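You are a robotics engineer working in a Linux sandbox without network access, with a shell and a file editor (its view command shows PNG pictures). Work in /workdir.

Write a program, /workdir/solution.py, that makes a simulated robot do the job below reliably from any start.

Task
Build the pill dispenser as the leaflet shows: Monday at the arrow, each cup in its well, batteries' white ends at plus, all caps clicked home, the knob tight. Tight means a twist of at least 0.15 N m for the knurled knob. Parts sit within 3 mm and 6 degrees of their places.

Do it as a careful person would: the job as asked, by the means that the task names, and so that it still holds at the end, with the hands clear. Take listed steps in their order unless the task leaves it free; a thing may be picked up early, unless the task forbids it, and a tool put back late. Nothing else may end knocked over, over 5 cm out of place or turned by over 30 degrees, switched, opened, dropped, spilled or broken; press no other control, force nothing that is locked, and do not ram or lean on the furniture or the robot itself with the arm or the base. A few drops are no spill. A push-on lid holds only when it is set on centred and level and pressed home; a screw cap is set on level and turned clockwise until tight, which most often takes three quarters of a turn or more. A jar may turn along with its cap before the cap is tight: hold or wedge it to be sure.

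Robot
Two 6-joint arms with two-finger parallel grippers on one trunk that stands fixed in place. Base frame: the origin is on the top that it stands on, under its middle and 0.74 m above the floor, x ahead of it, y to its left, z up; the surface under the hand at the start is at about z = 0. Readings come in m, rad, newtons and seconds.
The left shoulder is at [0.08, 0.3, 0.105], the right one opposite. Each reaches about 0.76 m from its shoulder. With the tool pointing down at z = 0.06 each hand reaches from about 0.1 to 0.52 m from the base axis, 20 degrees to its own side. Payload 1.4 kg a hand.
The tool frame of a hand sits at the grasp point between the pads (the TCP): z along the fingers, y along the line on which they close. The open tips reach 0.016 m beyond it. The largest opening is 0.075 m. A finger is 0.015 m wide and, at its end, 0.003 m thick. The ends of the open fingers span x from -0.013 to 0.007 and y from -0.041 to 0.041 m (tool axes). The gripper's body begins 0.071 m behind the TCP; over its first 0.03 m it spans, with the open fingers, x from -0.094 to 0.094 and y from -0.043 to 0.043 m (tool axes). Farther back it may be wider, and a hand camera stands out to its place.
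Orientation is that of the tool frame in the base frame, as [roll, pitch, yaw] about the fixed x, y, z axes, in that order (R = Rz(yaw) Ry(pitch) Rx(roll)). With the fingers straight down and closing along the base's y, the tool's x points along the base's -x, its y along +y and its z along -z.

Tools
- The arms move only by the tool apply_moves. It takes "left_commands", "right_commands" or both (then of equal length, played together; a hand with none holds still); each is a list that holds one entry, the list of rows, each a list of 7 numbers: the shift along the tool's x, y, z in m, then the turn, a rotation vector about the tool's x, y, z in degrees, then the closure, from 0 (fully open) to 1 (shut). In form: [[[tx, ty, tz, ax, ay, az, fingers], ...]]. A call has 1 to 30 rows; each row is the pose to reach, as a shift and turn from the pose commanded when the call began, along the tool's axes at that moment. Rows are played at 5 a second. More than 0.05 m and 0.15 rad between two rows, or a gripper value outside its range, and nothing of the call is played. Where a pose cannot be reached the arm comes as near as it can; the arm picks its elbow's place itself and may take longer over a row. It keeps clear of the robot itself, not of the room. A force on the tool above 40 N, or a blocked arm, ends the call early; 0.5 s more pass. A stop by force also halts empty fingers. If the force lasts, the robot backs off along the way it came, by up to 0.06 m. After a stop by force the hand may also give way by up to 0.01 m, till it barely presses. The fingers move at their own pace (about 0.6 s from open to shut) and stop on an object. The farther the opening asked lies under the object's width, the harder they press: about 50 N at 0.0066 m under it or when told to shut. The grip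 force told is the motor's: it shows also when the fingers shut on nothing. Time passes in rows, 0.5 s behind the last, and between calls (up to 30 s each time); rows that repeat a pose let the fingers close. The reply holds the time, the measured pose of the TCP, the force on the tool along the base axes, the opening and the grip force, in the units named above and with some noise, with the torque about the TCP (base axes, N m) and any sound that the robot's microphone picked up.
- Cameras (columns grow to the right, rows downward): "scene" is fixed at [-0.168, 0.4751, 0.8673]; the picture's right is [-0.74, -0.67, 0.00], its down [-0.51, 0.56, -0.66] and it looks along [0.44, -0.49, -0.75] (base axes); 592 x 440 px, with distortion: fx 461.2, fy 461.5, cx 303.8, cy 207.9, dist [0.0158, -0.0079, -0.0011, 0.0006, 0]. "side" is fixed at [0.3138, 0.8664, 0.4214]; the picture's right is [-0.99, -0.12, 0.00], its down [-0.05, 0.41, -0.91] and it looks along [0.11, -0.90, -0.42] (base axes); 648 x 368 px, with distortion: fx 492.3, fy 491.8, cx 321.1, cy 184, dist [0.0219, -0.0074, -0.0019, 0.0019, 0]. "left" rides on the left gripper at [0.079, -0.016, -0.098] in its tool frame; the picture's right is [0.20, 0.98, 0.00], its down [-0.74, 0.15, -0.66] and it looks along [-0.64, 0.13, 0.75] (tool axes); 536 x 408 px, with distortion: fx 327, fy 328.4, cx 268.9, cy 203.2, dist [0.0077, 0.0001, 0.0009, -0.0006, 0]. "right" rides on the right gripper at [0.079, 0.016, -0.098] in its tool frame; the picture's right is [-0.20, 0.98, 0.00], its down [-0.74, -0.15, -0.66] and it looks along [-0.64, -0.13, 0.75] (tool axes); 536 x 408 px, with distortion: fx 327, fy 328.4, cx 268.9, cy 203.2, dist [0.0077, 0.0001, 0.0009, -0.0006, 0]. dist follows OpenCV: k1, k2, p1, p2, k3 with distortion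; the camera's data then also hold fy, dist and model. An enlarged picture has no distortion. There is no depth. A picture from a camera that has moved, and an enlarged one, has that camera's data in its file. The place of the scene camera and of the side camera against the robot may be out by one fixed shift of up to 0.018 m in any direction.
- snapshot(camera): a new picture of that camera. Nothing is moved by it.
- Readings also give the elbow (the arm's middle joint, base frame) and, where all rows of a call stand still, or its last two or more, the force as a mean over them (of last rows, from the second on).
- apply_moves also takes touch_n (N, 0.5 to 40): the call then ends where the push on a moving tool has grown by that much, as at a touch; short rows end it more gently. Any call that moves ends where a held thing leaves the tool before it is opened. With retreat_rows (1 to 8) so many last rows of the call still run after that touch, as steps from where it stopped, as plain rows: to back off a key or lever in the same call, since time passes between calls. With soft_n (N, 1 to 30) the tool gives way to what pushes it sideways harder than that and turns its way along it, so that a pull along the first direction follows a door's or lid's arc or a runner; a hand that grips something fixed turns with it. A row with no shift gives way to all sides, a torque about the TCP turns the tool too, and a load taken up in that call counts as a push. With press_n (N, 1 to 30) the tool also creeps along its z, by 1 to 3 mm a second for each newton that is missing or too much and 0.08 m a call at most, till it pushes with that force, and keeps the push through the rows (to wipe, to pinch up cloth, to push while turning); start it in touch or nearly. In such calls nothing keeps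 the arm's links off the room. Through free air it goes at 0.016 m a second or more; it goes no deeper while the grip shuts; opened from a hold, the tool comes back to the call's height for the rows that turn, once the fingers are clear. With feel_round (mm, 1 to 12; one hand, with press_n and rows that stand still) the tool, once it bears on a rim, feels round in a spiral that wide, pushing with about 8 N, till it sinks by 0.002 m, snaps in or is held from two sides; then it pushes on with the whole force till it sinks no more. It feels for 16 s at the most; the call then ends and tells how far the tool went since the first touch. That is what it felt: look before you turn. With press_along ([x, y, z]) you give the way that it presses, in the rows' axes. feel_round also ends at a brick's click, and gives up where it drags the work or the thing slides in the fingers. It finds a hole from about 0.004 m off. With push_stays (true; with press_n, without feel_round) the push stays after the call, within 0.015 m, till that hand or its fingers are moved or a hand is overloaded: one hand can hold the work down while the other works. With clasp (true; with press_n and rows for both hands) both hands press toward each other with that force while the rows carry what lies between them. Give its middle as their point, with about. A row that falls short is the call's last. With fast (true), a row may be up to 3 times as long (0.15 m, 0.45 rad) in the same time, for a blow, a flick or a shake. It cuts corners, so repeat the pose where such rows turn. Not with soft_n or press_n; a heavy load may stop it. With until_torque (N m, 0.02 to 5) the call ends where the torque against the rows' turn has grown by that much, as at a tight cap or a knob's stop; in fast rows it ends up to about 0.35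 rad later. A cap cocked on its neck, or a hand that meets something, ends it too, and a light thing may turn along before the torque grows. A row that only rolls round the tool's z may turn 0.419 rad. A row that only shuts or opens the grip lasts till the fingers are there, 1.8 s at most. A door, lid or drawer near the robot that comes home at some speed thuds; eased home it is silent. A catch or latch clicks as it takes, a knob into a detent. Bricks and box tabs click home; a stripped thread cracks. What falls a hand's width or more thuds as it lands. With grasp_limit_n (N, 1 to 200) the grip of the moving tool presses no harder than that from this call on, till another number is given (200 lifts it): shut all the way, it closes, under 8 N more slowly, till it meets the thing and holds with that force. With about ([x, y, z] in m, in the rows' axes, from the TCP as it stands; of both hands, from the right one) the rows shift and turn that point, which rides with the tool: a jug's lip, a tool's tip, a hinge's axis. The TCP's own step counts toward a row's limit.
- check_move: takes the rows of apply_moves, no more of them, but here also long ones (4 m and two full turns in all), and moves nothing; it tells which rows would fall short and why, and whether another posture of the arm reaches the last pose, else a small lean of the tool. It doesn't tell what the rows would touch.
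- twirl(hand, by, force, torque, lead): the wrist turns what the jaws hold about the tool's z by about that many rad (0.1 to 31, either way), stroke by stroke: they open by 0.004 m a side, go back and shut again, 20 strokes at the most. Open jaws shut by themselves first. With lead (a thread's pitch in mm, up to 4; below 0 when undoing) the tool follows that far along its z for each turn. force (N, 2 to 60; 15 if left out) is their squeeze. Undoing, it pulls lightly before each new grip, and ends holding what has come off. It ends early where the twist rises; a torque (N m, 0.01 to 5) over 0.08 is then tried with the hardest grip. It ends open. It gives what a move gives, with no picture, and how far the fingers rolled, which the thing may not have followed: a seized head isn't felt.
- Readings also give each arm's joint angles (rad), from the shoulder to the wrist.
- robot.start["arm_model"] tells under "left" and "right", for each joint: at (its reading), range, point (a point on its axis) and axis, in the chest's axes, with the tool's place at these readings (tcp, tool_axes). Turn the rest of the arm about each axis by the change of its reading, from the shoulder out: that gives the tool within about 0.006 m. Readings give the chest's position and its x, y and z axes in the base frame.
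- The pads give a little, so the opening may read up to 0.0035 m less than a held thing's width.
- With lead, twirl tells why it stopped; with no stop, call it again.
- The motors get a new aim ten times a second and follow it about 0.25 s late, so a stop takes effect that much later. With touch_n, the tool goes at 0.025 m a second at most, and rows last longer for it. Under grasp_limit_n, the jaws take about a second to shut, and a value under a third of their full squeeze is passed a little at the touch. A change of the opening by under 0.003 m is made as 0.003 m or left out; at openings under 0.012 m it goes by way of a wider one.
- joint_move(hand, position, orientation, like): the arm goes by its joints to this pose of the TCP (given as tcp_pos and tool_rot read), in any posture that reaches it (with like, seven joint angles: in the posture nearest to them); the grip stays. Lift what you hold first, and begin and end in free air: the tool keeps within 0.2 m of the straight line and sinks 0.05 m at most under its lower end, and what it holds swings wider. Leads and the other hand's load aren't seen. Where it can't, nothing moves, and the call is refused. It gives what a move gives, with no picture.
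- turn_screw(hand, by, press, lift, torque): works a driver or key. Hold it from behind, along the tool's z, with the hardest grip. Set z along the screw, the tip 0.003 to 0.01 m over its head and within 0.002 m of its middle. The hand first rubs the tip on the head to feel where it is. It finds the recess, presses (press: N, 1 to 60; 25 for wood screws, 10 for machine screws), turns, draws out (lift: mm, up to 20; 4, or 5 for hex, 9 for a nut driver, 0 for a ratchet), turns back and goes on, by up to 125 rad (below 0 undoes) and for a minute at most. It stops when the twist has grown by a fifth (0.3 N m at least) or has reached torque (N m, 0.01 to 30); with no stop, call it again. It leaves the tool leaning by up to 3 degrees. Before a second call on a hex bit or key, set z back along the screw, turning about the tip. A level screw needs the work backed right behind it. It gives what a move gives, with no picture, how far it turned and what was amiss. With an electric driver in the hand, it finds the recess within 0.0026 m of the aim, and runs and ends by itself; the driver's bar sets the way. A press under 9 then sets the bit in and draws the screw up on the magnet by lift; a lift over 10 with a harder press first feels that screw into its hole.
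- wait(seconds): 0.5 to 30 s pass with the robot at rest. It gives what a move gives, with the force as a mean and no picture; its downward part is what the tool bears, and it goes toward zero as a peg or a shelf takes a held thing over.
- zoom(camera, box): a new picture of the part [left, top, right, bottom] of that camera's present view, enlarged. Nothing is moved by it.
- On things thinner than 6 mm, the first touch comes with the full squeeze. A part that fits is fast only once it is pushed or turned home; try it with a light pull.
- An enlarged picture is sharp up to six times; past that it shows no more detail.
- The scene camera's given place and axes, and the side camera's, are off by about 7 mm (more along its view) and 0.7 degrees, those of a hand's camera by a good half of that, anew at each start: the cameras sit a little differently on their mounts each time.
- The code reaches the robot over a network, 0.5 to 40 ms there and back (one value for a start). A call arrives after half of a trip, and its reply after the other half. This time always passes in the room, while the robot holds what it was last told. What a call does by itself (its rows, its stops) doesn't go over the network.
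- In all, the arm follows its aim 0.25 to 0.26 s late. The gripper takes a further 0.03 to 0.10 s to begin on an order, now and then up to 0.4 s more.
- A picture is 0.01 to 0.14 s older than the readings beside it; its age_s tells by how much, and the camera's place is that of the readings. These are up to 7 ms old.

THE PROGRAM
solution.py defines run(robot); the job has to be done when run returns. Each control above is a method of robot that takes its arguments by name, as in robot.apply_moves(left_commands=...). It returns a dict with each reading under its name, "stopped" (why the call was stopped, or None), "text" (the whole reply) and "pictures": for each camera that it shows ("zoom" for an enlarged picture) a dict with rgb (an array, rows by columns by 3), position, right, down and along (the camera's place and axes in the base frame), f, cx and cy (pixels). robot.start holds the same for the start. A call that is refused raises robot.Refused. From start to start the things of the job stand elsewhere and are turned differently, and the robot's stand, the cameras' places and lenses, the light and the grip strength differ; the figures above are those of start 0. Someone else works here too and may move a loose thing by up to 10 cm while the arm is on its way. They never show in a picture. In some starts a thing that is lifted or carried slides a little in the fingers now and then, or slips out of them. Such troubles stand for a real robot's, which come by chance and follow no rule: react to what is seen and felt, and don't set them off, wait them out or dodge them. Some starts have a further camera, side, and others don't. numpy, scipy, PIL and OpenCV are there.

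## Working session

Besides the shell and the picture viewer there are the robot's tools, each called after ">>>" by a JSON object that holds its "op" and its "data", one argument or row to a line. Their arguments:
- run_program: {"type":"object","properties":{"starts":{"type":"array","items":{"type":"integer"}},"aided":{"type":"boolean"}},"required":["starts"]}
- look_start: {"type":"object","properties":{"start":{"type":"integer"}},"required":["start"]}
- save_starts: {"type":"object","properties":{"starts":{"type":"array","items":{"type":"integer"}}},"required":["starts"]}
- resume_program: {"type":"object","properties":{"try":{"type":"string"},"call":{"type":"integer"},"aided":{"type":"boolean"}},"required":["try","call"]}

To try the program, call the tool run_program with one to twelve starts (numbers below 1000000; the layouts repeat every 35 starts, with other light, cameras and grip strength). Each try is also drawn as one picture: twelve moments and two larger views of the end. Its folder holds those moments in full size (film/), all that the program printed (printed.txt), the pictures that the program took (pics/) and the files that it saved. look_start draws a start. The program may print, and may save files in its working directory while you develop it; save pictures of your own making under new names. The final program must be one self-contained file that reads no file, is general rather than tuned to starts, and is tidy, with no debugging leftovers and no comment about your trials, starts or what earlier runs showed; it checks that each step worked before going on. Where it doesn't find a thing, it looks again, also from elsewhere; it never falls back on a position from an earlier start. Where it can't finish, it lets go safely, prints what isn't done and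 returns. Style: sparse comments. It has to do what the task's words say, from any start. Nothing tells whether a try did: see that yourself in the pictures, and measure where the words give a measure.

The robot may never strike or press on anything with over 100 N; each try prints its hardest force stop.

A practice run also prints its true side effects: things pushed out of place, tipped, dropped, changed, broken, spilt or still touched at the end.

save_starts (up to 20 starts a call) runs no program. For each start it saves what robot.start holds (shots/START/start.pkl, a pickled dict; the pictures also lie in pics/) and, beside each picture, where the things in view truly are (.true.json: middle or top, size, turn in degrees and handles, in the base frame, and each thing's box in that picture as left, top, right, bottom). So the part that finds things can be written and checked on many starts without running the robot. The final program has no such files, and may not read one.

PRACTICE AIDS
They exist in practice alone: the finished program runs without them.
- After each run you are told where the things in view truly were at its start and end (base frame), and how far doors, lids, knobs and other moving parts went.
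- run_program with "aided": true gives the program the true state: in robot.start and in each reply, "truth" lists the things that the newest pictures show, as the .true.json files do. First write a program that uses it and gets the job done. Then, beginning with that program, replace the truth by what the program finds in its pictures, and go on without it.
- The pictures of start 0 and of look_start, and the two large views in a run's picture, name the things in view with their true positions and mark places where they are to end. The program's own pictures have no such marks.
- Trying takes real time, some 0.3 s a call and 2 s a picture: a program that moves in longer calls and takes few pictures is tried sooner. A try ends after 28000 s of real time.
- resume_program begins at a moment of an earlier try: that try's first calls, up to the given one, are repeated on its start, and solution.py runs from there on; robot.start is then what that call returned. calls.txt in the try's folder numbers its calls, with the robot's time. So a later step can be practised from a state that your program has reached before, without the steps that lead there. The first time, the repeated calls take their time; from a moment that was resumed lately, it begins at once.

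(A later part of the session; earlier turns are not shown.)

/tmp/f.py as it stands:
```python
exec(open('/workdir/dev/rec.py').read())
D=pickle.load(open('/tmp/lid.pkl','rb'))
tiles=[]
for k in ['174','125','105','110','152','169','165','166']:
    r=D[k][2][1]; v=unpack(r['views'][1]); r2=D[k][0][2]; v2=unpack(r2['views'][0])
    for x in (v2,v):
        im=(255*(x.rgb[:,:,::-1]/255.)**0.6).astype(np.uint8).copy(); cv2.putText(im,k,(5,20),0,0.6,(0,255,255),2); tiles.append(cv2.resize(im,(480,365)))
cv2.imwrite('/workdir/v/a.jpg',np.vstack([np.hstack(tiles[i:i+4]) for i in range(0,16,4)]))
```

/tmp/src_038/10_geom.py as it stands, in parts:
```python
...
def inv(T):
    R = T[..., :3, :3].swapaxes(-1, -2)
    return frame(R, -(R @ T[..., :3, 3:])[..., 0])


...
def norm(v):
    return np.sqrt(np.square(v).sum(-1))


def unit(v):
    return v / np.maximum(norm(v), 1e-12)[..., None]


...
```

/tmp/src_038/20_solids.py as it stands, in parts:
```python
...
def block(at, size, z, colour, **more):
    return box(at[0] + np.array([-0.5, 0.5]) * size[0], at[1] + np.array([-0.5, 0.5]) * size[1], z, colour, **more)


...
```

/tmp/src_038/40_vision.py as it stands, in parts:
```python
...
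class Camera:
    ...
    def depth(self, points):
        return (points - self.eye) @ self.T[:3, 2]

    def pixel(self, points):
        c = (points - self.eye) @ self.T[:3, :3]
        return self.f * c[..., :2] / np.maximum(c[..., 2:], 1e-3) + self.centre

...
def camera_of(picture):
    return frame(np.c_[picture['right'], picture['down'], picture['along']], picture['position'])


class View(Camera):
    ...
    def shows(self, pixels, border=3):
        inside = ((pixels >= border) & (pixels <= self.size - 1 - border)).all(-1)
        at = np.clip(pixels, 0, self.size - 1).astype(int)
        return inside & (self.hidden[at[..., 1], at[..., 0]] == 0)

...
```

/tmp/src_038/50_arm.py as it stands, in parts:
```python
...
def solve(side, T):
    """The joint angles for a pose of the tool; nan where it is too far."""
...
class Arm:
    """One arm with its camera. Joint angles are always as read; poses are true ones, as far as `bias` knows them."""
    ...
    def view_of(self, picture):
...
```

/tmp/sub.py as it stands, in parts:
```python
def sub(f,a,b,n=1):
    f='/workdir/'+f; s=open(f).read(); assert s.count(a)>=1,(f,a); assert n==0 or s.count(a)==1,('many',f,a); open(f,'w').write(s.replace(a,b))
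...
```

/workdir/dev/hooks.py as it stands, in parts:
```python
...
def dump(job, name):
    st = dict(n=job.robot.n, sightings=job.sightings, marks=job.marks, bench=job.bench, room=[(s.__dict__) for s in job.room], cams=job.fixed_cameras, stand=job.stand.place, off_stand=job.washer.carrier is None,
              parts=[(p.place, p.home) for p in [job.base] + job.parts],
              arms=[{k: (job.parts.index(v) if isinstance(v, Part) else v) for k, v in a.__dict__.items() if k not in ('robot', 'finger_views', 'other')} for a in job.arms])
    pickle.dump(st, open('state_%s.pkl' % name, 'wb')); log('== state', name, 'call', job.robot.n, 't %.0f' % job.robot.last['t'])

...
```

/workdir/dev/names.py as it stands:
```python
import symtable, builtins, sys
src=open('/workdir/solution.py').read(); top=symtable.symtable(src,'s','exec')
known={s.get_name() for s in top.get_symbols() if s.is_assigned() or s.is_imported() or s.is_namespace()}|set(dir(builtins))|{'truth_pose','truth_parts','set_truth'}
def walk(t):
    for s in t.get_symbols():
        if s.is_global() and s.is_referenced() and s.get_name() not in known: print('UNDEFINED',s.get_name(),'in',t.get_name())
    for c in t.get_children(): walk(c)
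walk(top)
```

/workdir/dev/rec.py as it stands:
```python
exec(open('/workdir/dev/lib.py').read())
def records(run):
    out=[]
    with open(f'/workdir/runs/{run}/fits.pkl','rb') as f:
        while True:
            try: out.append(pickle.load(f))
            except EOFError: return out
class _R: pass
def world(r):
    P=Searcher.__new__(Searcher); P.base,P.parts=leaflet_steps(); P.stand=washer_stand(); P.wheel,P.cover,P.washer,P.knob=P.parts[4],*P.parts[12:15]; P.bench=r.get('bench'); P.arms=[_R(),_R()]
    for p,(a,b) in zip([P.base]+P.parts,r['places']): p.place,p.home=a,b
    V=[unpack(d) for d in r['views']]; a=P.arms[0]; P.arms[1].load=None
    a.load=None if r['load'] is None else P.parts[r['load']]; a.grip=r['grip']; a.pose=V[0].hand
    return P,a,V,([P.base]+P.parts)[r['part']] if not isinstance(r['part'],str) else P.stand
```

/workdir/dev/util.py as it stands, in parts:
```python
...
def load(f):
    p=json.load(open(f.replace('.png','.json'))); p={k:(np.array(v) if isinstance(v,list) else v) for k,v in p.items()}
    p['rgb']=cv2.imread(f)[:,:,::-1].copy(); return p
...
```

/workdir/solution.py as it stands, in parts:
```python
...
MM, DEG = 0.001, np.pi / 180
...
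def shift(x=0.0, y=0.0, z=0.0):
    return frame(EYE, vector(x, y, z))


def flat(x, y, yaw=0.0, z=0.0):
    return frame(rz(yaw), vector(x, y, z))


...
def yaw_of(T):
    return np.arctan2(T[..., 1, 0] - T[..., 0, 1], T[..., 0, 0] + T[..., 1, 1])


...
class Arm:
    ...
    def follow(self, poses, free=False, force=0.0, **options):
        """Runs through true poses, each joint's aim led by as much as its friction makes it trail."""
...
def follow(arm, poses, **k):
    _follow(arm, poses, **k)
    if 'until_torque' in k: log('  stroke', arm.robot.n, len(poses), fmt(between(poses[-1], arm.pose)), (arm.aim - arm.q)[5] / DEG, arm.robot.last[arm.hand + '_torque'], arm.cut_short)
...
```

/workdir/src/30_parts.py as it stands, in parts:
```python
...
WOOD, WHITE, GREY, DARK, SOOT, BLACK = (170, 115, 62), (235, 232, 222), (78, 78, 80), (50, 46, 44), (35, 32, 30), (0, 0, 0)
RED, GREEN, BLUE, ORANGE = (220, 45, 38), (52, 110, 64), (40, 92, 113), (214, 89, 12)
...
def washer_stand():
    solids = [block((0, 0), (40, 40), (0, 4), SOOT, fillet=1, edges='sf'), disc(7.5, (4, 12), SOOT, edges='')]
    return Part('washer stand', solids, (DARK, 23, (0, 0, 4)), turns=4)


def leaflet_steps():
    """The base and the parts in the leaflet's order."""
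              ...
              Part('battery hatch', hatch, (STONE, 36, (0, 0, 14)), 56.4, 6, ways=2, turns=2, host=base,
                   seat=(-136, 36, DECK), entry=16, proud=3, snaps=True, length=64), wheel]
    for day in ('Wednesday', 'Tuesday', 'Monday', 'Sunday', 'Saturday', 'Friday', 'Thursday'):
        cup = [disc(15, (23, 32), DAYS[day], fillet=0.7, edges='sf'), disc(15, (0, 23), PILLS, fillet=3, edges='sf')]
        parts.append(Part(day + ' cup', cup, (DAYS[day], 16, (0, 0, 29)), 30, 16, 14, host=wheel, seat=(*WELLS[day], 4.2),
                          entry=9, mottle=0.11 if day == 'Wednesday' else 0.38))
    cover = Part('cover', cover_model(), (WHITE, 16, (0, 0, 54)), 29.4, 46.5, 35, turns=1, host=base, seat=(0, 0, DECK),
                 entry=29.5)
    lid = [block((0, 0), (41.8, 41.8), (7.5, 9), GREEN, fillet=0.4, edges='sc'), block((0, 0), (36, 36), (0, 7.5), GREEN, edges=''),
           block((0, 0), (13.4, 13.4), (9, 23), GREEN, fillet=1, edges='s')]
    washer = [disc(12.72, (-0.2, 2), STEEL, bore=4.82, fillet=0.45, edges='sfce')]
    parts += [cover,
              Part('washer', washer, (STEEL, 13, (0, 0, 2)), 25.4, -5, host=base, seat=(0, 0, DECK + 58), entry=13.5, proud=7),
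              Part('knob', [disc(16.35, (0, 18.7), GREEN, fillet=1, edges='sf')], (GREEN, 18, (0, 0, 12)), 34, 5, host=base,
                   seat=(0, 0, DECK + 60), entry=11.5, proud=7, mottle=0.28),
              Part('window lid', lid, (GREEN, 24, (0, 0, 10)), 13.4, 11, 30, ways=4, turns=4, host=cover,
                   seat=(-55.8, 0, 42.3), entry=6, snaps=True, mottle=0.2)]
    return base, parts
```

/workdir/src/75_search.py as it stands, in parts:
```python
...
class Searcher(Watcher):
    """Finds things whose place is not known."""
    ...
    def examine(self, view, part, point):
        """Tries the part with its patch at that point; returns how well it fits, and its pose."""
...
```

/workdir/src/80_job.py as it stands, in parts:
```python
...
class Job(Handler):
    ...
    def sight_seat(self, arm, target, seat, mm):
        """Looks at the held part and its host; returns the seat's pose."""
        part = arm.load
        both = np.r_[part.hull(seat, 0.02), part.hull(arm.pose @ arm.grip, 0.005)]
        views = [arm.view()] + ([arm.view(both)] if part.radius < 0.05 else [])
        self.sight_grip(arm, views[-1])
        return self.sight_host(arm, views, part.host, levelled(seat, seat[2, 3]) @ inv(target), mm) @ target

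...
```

```bash
cd /workdir; export OMP_NUM_THREADS=1 OPENBLAS_NUM_THREADS=1; cat dev/t30.py | head -30; cat > dev/t34.py <<'EOF'
exec(open('/workdir/dev/rec.py').read())
def lid(z0,edges,fil=0.4,skirt=GREEN,w=41.8,hed='s',sw=36):
    return [block((0,0),(w,w),(z0,9),GREEN,fillet=fil,edges=edges),block((0,0),(sw,sw),(0,z0),skirt,edges=''),block((0,0),(13.4,13.4),(9,23),GREEN,fillet=1,edges=hed)]
VAR=[lid(7.5,'sc'),lid(6,'sfc',0.8,(15,35,20)),lid(6,'sfc',0.8,SOOT)]
P=Searcher.__new__(Searcher); P.base,P.parts=leaflet_steps(); P.stand=washer_stand(); P.wheel,P.cover,P.washer,P.knob=P.parts[4],*P.parts[12:15]; P.arms=[]
out=[]
for d in sorted(glob.glob('/workdir/runs/04[12]_*'))[int(sys.argv[1])::2]:
    st=pickle.load(open(d+'/state_survey.pkl','rb')); arms=[]
    for a in st['arms']: x=Arm.__new__(Arm); x.__dict__.update(a); arms.append(x)
    for j in sorted(glob.glob(d+'/pics/*_zoom.json')):
        if int(os.path.basename(j).split('_')[0])>st['n']+22: continue
        pic=json.load(open(j)); pic['rgb']=cv2.imread(j[:-4]+'png')[:,:,::-1].copy()
        if pic['position'][2]>0.6 or abs(pic['f']-328)>40: continue
        arm=min(arms,key=lambda a:abs(np.nan_to_num(solve(a.side,camera_of(pic)@inv(a.nominal_mount))[4]-np.pi/2,nan=9))+abs(pic['position'][1]-0.3*a.side))
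        arm.gap=0.004
        try: v=arm.view_of(pic)
        except Exception: continue
        row=[]
        for idx in (15,14):
            T=st['parts'][idx+1][0]
            if T is None or not v.shows(v.pixel(T[None,:3,3]),25)[0] or v.depth(T[:3,3])<0.1 or unit(v.eye-T[:3,3])[2]<0.5: continue
            s=[]
            for m in VAR: P.parts[15].solids=m; s.append(P.examine(v,P.parts[15],T[:3,3]*[1,1,0]+[0,0,0.01])[0])
            s.append(P.examine(v,P.knob,T[:3,3]*[1,1,0]+[0,0,0.012])[0])
            out.append((idx,*s))
pickle.dump(out,open('/tmp/o%s.pkl'%sys.argv[1],'wb'))
EOF
time (timeout 400 python dev/t34.py 0 & timeout 400 python dev/t34.py 1; wait); python - <<'EOF'
import pickle,numpy as np
np.set_printoptions(precision=2,suppress=True)
o=np.array(pickle.load(open('/tmp/o0.pkl','rb'))+pickle.load(open('/tmp/o1.pkl','rb')))
for k in (15,14):
    a=o[o[:,0]==k,1:]; a=a[a.max(1)>0.3]; print('at lid' if k==15 else 'at knob',len(a)); print(np.percentile(a,[5,25,50,75,95],axis=0))
EOF
```

```text
exec(open('/workdir/dev/fake.py').read().split("if __name__")[0])
src=open('/workdir/dev/hooks.py').read(); exec(src[src.index('def undump'):src.index('def stub_survey')])
def load_state(path,layout):
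    P=make(layout); undump(P,path); return P
if __name__=='__main__':
    P=load_state('/workdir/runs/038_start114/state_2.pkl',9)
    part=P.parts[3]; print(part.pose[:3,3], yaw_of(part.pose)/DEG)
    fs=sorted(glob.glob('/workdir/runs/038_start114/film/*.json')); print(fs[-6:])
    L,Rr=P.arms
    fplay(L,[P.resting(L)])
    arm,G,gap,w=P.makeshift_move(part); print(arm.hand,G,gap,w)
    for h in (0.03,0.045,0.06,0.075,0.09,0.1,0.12,0.14):
        q=arm.joints_for(shift(z=h)@part.pose@G); fplay(arm,[q],gap)
        c=P.clearance(arm,q,gap,P.obstacles()+BERTH); 
        t0=time.time()
        try: r=len(P.route(arm,P.resting(arm),gap))
        except NoWay as e: r=e
        print(h,q,c,P.headroom(arm,q),arm.room(q),r,time.time()-t0)
at lid 36
[[0.42 0.37 0.36 0.12]
 [0.6  0.53 0.53 0.18]
 [0.71 0.64 0.63 0.26]
 [0.79 0.71 0.7  0.33]
 [0.87 0.82 0.78 0.47]]
at knob 38
[[0.   0.   0.   0.4 ]
 [0.01 0.   0.01 0.58]
 [0.02 0.01 0.01 0.68]
 [0.04 0.05 0.05 0.72]
 [0.18 0.09 0.09 0.75]]/workdir/src/40_vision.py:52: RuntimeWarning: invalid value encountered in cast
  hull = cv2.convexHull(np.clip(self.pixel(points), -9000, 9000).round().astype(np.int32))
/workdir/src/40_vision.py:52: RuntimeWarning: invalid value encountered in cast
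  hull = cv2.convexHull(np.clip(self.pixel(points), -9000, 9000).round().astype(np.int32))

real	0m22.943s
user	0m35.969s
sys	0m3.436s
```

```bash
cd /workdir; python - <<'EOF'
exec(open('/workdir/dev/sub.py').read())
sub('src/30_parts.py',"""    lid = [block((0, 0), (41.8, 41.8), (7.5, 9), GREEN, fillet=0.4, edges='sc'), block((0, 0), (36, 36), (0, 7.5), GREEN, edges=''),
           block((0, 0), (13.4, 13.4), (9, 23), GREEN, fillet=1, edges='s')]""","""    lid = [block((0, 0), (41.8, 41.8), (6, 9), GREEN, fillet=0.8, edges='sfc'),
           block((0, 0), (36, 36), (0, 6), np.multiply(GREEN, 0.3), edges=''),
           block((0, 0), (13.4, 13.4), (9, 23), GREEN, fillet=1, edges='s')]""")
EOF
for r in 167 168 169 171; do echo == $r; grep -B14 'turn_wheel' runs/042_start$r/log.txt | grep -E 'seen rel|turn_wheel|refit cup wheel' | cut -c1-110; done
```

```text
== 167
  818 refit cup wheel 0.71 n 826 [ -0.3  -0.2  -0.5 |  0.0  0.4   0.0]
    seen rel [  1.4   0.2  13.9 | -0.4 -0.2   0.0] 
  840 refit cup wheel 0.72 n 710 [ -1.6  -1.3   0.4 | -0.9 -0.6  -1.0]
    seen rel [  0.4   0.6  -0.0 |  0.2  1.4   1.0] 
  844 refit cup wheel 0.75 n 734 [  1.0   0.4   0.6 | -0.0  0.4   0.0]
    seen rel [  0.1  -0.1   1.6 | -0.2 -1.4   0.3] 
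  turn_wheel -1.6 -> 0.0 calls 840 844  
  901 refit cup wheel 0.62 n 764 [  1.0   0.3   1.0 |  0.3 -0.1   0.3]
    seen rel [  1.0   1.2  10.7 |  0.2  0.1  -0.2] 
  923 refit cup wheel 0.54 n 733 [  1.3  -0.3  -0.6 | -0.3  0.0   1.4]
    seen rel [  0.3  -0.6  -0.0 | -0.6  0.0  -1.4] 
  927 refit cup wheel 0.55 n 738 [  0.4  -0.5   0.4 | -0.0  0.3   0.9]
    seen rel [  0.4   0.0   0.7 |  0.3  0.3  -0.9] 
  turn_wheel 1.7 -> 0.9 calls 923 927  
    seen rel [  0.6  -0.1  14.7 |  0.1 -0.2  -0.3] 
  1003 refit cup wheel 0.60 n 642 [  0.4  -0.6   0.2 | -0.0  0.6   1.4]
    seen rel [ -0.7   0.1  -0.7 |  0.7  0.3  -1.3] 
  1007 refit cup wheel 0.67 n 638 [  0.0  -1.2  -0.2 | -0.0 -0.0   1.7]
    seen rel [ -0.5  -0.7   2.1 | -0.4  1.0  -1.9] 
  1011 refit cup wheel 0.66 n 641 [ -1.3   0.7   0.9 | -0.0  0.0  -0.1]
    seen rel [ -0.4  -0.1   2.5 |  0.4  0.6  -0.1] 
  turn_wheel 2.4 -> -0.1 calls 1003 1011  
== 168
  544 refit cup wheel 0.72 n 685 [  0.3   0.9   0.8 | -0.2  0.5   0.2]
    seen rel [ -0.5  -1.6  15.3 | -0.2  0.1  -0.2] 
  566 refit cup wheel 0.69 n 682 [ -0.9  -0.5   0.1 |  0.8  0.8  -0.8]
    seen rel [  0.4   0.8  -0.5 | -1.1 -0.2   0.8] 
  570 refit cup wheel 0.73 n 671 [  0.0   0.5   1.0 | -0.2  0.5   1.5]
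    seen rel [  0.2  -0.4   0.5 |  0.6  0.2  -1.1] 
  turn_wheel 3.0 -> 1.5 calls 566 570  
  872 refit cup wheel 0.63 n 862 [  0.1  -0.2   0.2 | -1.3  0.8  -2.9]
    seen rel [  0.3   0.5   0.2 | -1.3 -0.4   3.1] 
  876 refit cup wheel 0.64 n 847 [ -0.1   0.1   1.3 |  0.3  0.6  -2.2]
    seen rel [  0.9   2.0   0.9 |  1.0  1.0   2.3] 
  880 refit cup wheel 0.65 n 848 [  0.1  -0.3  -0.2 |  0.3  0.6  -2.0]
    seen rel [  1.1   1.2   1.1 |  0.1  0.2   2.2] 
  884 refit cup wheel 0.64 n 855 [  0.3   0.6  -0.1 |  0.3  0.6  -1.5]
    seen rel [  0.9   1.7   1.1 |  0.1  0.0   1.6] 
  turn_wheel -2.3 -> -1.5 calls 872 884  
  956 refit cup wheel 0.59 n 742 [ -0.5  -0.6  -0.9 | -0.7  0.5  -0.3]
    seen rel [ -0.0   0.3  -0.0 | -0.3 -0.8   0.3] 
  960 refit cup wheel 0.65 n 733 [ -0.2   0.1   1.0 | -0.2 -0.1  -2.1]
    seen rel [ -0.3   0.9   1.1 |  0.3  0.4   2.0] 
  964 refit cup wheel 0.67 n 719 [ -0.4  -0.9  -0.1 | -0.1 -0.2  -1.8]
    seen rel [  0.2   0.1   2.5 | -0.0  0.2   1.7] 
  968 refit cup wheel 0.64 n 725 [ -0.0  -0.1  -0.0 | -0.2 -0.1  -1.8]
    seen rel [  0.3   0.9   1.3 |  0.1 -0.1   2.0] 
  turn_wheel -2.0 -> -1.8 calls 956 968  
== 169
  1060 refit cup wheel 0.63 n 639 [  0.2  -0.1  -0.1 |  0.6  0.4   1.9]
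    seen rel [ -2.3  -1.5   1.7 | -0.5 -0.3  -1.9] 
  1064 refit cup wheel 0.64 n 637 [ -0.1   0.1   0.8 |  0.5  0.4   2.3]
    seen rel [ -2.3  -1.6   1.8 | -0.1 -0.3  -2.1] 
  1068 refit cup wheel 0.65 n 636 [  0.0   0.0   0.3 |  0.3  0.3   2.5]
    seen rel [ -2.4  -1.6   2.2 |  0.3 -0.1  -2.3] 
  1072 refit cup wheel 0.66 n 632 [ -0.3   0.3   0.6 |  0.2  0.3   2.7]
    seen rel [ -2.3  -1.5   2.1 |  0.1 -0.1  -2.7] 
  turn_wheel 2.2 -> 2.7 calls 1060 1072  
  1128 refit cup wheel 0.63 n 721 [  0.5   0.2   0.5 |  0.0 -0.0  -0.1]
    seen rel [ -0.3  -0.3  12.0 | -0.1  0.1   0.1] 
  1144 refit cup wheel 0.58 n 743 [ -0.6   0.5  -0.3 |  1.0  0.1  -0.0]
    seen rel [  0.2  -0.0  -0.9 | -0.8 -0.4   0.1] 
  1148 refit cup wheel 0.63 n 763 [  0.1   0.0   1.0 |  0.1  0.1   0.4]
    seen rel [ -0.1   0.6   0.7 |  0.9  0.1  -0.5] 
  turn_wheel 2.5 -> 0.4 calls 1144 1148  
== 171
  1199 refit cup wheel 0.60 n 651 [ -0.5   0.5  -0.3 |  0.6  0.5   1.6]
    seen rel [ -0.1  -0.6   0.1 | -0.1 -0.8  -1.5] 
  1203 refit cup wheel 0.65 n 662 [  0.4  -0.4   1.0 |  0.2  0.1   2.1]
    seen rel [ -0.6  -1.3   0.6 |  0.0  0.4  -2.3] 
  1207 refit cup wheel 0.65 n 660 [ -0.2   0.2   0.5 |  0.1  0.0   1.5]
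    seen rel [  1.0  -1.3   3.5 |  0.0 -0.0  -1.7] 
  1211 refit cup wheel 0.63 n 663 [ -0.3   0.1  -0.3 |  0.0  0.1   2.2]
    seen rel [  1.0  -0.8   4.5 |  0.1  0.0  -2.4] 
  turn_wheel 2.0 -> 2.2 calls 1199 1211  
```

```bash
cd /workdir; ls runs/042_start171 | grep -v '^fit_\|^state'; ls runs/042_start171/film | tail -5; python - <<'EOF'
import numpy as np
R={171:((0.361,0.019,-97),[(0.346,0.02),(0.362,-0.024),(0.408,-0.039),(0.449,-0.013),(0.452,0.034),(0.418,0.068),(0.37,0.061)]),
168:((0.358,0.116,-91),[(0.342,0.117),(0.361,0.073),(0.408,0.06),(0.447,0.09),(0.449,0.138),(0.411,0.169),(0.365,0.16)]),
149:((0.361,-0.079,-90),[(0.346,-0.081),(0.367,-0.123),(0.415,-0.133),(0.452,-0.101),(0.45,-0.053),(0.411,-0.025),(0.365,-0.037)]),
166:((0.312,-0.144,-89),[(0.297,-0.143),(0.316,-0.187),(0.363,-0.198),(0.401,-0.168),(0.401,-0.121),(0.364,-0.09),(0.318,-0.101)]),
164:((0.36,-0.18,-90),[(0.345,-0.179),(0.365,-0.223),(0.411,-0.234),(0.45,-0.205),(0.45,-0.157),(0.414,-0.125),(0.367,-0.135)])}
for k,((x,y,a),c) in R.items():
    a=np.radians(a+90); o=np.array([x,y])+0.04*np.array([np.cos(a),np.sin(a)]); t=a+2*np.pi*np.arange(7)/7
    print(k,np.round(1000*np.linalg.norm(np.array(c)-(o-0.0561*np.c_[np.cos(t),np.sin(t)]),axis=1),1))
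EOF
```

```text
calls.txt
film
film.png
fits.pkl
log.txt
pics
printed.txt
solution.py
07_542s.png
08_742s.png
09_915s.png
10_1074s.png
11_1202s.png
171 [1.4 1.8 3.1 3.4 2.6 2.1 1.6]
168 [0.7 1.6 1.6 1.1 0.8 0.9 1.2]
149 [2.3 1.  1.7 2.4 2.3 2.6 2.1]
166 [1.7 1.9 2.4 2.3 3.1 1.7 2. ]
164 [1.5 0.9 1.6 0.9 1.4 1.5 2.3]
```

```bash
cd /workdir && cat dev/build.sh && dev/build.sh && wc -l solution.py && python -c "import ast;ast.parse(open('solution.py').read())" && grep -n "open(\|pickle\|truth\|np.load\|imwrite" solution.py | head
```

```text
#!/bin/bash
cd /workdir; (for f in src/*.py; do cat $f; done; for f in "$@"; do cat dev/$f.py; done) > solution.py; python -c "compile(open('/workdir/solution.py').read(),'s','exec')"
python /workdir/dev/names.py
2076 solution.py
```

```bash
cd /workdir && grep -n "def turn_wheel" -A48 src/80_job.py
```

```text
246:    def turn_wheel(self, arm, target, seat):
247-        """Turns the wheel in its play, by the cup held in its well, till Monday is at the arrow; returns the cup's pose."""
248-        for _ in range(3):
249-            turn = yaw_of(self.wheel.place)
250-            if abs(turn) < 1.5 * DEG:
251-                break
252-            seats = seat @ inv(target) @ flat(0, 0, np.sign(turn) * np.array([1, 0, -1, -1.3, 0]) * DEG - turn) @ target
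253-            arm.follow(shift(z=MM) @ seats @ inv(arm.grip))
254-            seat = self.sight_seat(arm, target, seats[-1], 1)
255-        return seat
256-
257-    @staticmethod
258-    def height_over(arm, seat):
259-        return (inv(seat) @ arm.pose @ arm.grip)[2, 3]
260-
261-    def is_seated(self, arm, seat):
262-        part, off = arm.load, (inv(seat) @ arm.pose @ arm.grip)[:3, 3]
263-        return norm(off[:2]) < 4.5 * MM and -6 * MM < off[2] < part.proud + (3.5 if part.snaps else 2.5) * MM
264-
265-    @staticmethod
266-    def snap(arm, clicks):
267-        """Pushes ever harder till the arm has heard more than so many clicks."""
268-        for force in (12, 18, 25, 32):
269-            arm.push(force)
270-            if arm.clicks > clicks:
271-                return True
272-        return False
273-
274-    def shows_at(self, arm, view, part, pose, least):
275-        fit = self.refit(arm, [view], part, pose, 1.5, 2 if part.turns else 0.01, 1.5)
276-        return fit.score > least and norm(between(pose, fit.T)[:3]) < 4.5 * MM
277-
278-    def is_there(self, part):
279-        """Whether a fresh look shows a part at its place on the base."""
280-        place = inv(self.base.pose) @ part.pose
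281-        arm, view = self.look_at(part)
282-        return self.shows_at(arm, view, part, self.sight_host(arm, [view], self.base, self.base.pose, 4) @ place, 0.3)
283-
284-    def stays(self, arm, part, seat):
285-        """Whether a part that was let go is seen in its seat, by this hand or in a second look."""
286-        return self.shows_at(arm, arm.view(part.hull(seat, 0.02)), part, seat, 0.4) or self.is_there(part)
287-
288-    def look_in_seat(self, part):
289-        """Looks for a part that was lost over its seat. All but the washer are taken out again, to be set in properly."""
290-        seat = part.host.pose @ part.seat @ shift(z=0 if part is self.washer else part.proud)
291-        if part.place is not None and norm((part.place - seat)[:2, 3]) < 0.03:
292-            part.place = seat
293-            if self.is_there(part):
294-                self.lost.discard(part)
```

```bash
cd /workdir && python - <<'EOF'
exec(open('/workdir/dev/sub.py').read())
sub('src/80_job.py','''        for _ in range(3):
            turn = yaw_of(self.wheel.place)
            if abs(turn) < 1.5 * DEG:
                break
            seats = seat @ inv(target) @ flat(0, 0, np.sign(turn) * np.array([1, 0, -1, -1.3, 0]) * DEG - turn) @ target
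            arm.follow(shift(z=MM) @ seats @ inv(arm.grip))
            seat = self.sight_seat(arm, target, seats[-1], 1)
        return seat
''','''        slack = 1.3
        for _ in range(3):
            turn = yaw_of(self.wheel.place)
            if abs(turn) < 1.5 * DEG:
                break
            seats = seat @ inv(target) @ flat(0, 0, np.sign(turn) * np.array([1, 0, -1, -slack, 0]) * DEG - turn) @ target
            arm.follow(shift(z=MM) @ seats @ inv(arm.grip))
            seat = self.sight_seat(arm, target, seats[-1], 1)
            if turn * yaw_of(self.wheel.place) > 0:
                slack += 0.8
        return seat
''')
EOF
dev/build.sh; wc -l solution.py; cp solution.py /workdir/dev/solution_045.py.txt; tail -30 solution.py
```

```text
2079 solution.py
                arm.choice = None

    def steps(self):
        """What is to be done, as (words, method, parts)."""
        yield 'find the parts', self.survey, ()
        for part in self.parts:
            yield 'fit the ' + part.name, self.fit_in, (part,)
            if part is self.knob:
                yield 'tighten the knob', self.tighten, (part,)

    def stand_down(self):
        """Puts down what is still held and takes the hands away."""
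        self.back_off()
        for arm in self.arms:
            if arm.load:
                self.give_way(arm)
                self.put_down(arm, self.resting_place(arm))
        for arm in self.arms:
            self.give_way(arm)


def run(robot):
    job = Job(robot)
    steps = list(job.steps())
    for number, (_, step, parts) in enumerate(steps):
        if trouble := job.persist(step, *parts):
            print(f'Gave up, as {trouble}. Not done:', ', '.join(words for words, _, _ in steps[number:]))
            break
    if trouble := job.persist(job.stand_down):
        print(f'The hands are not clear, as {trouble}.')
```

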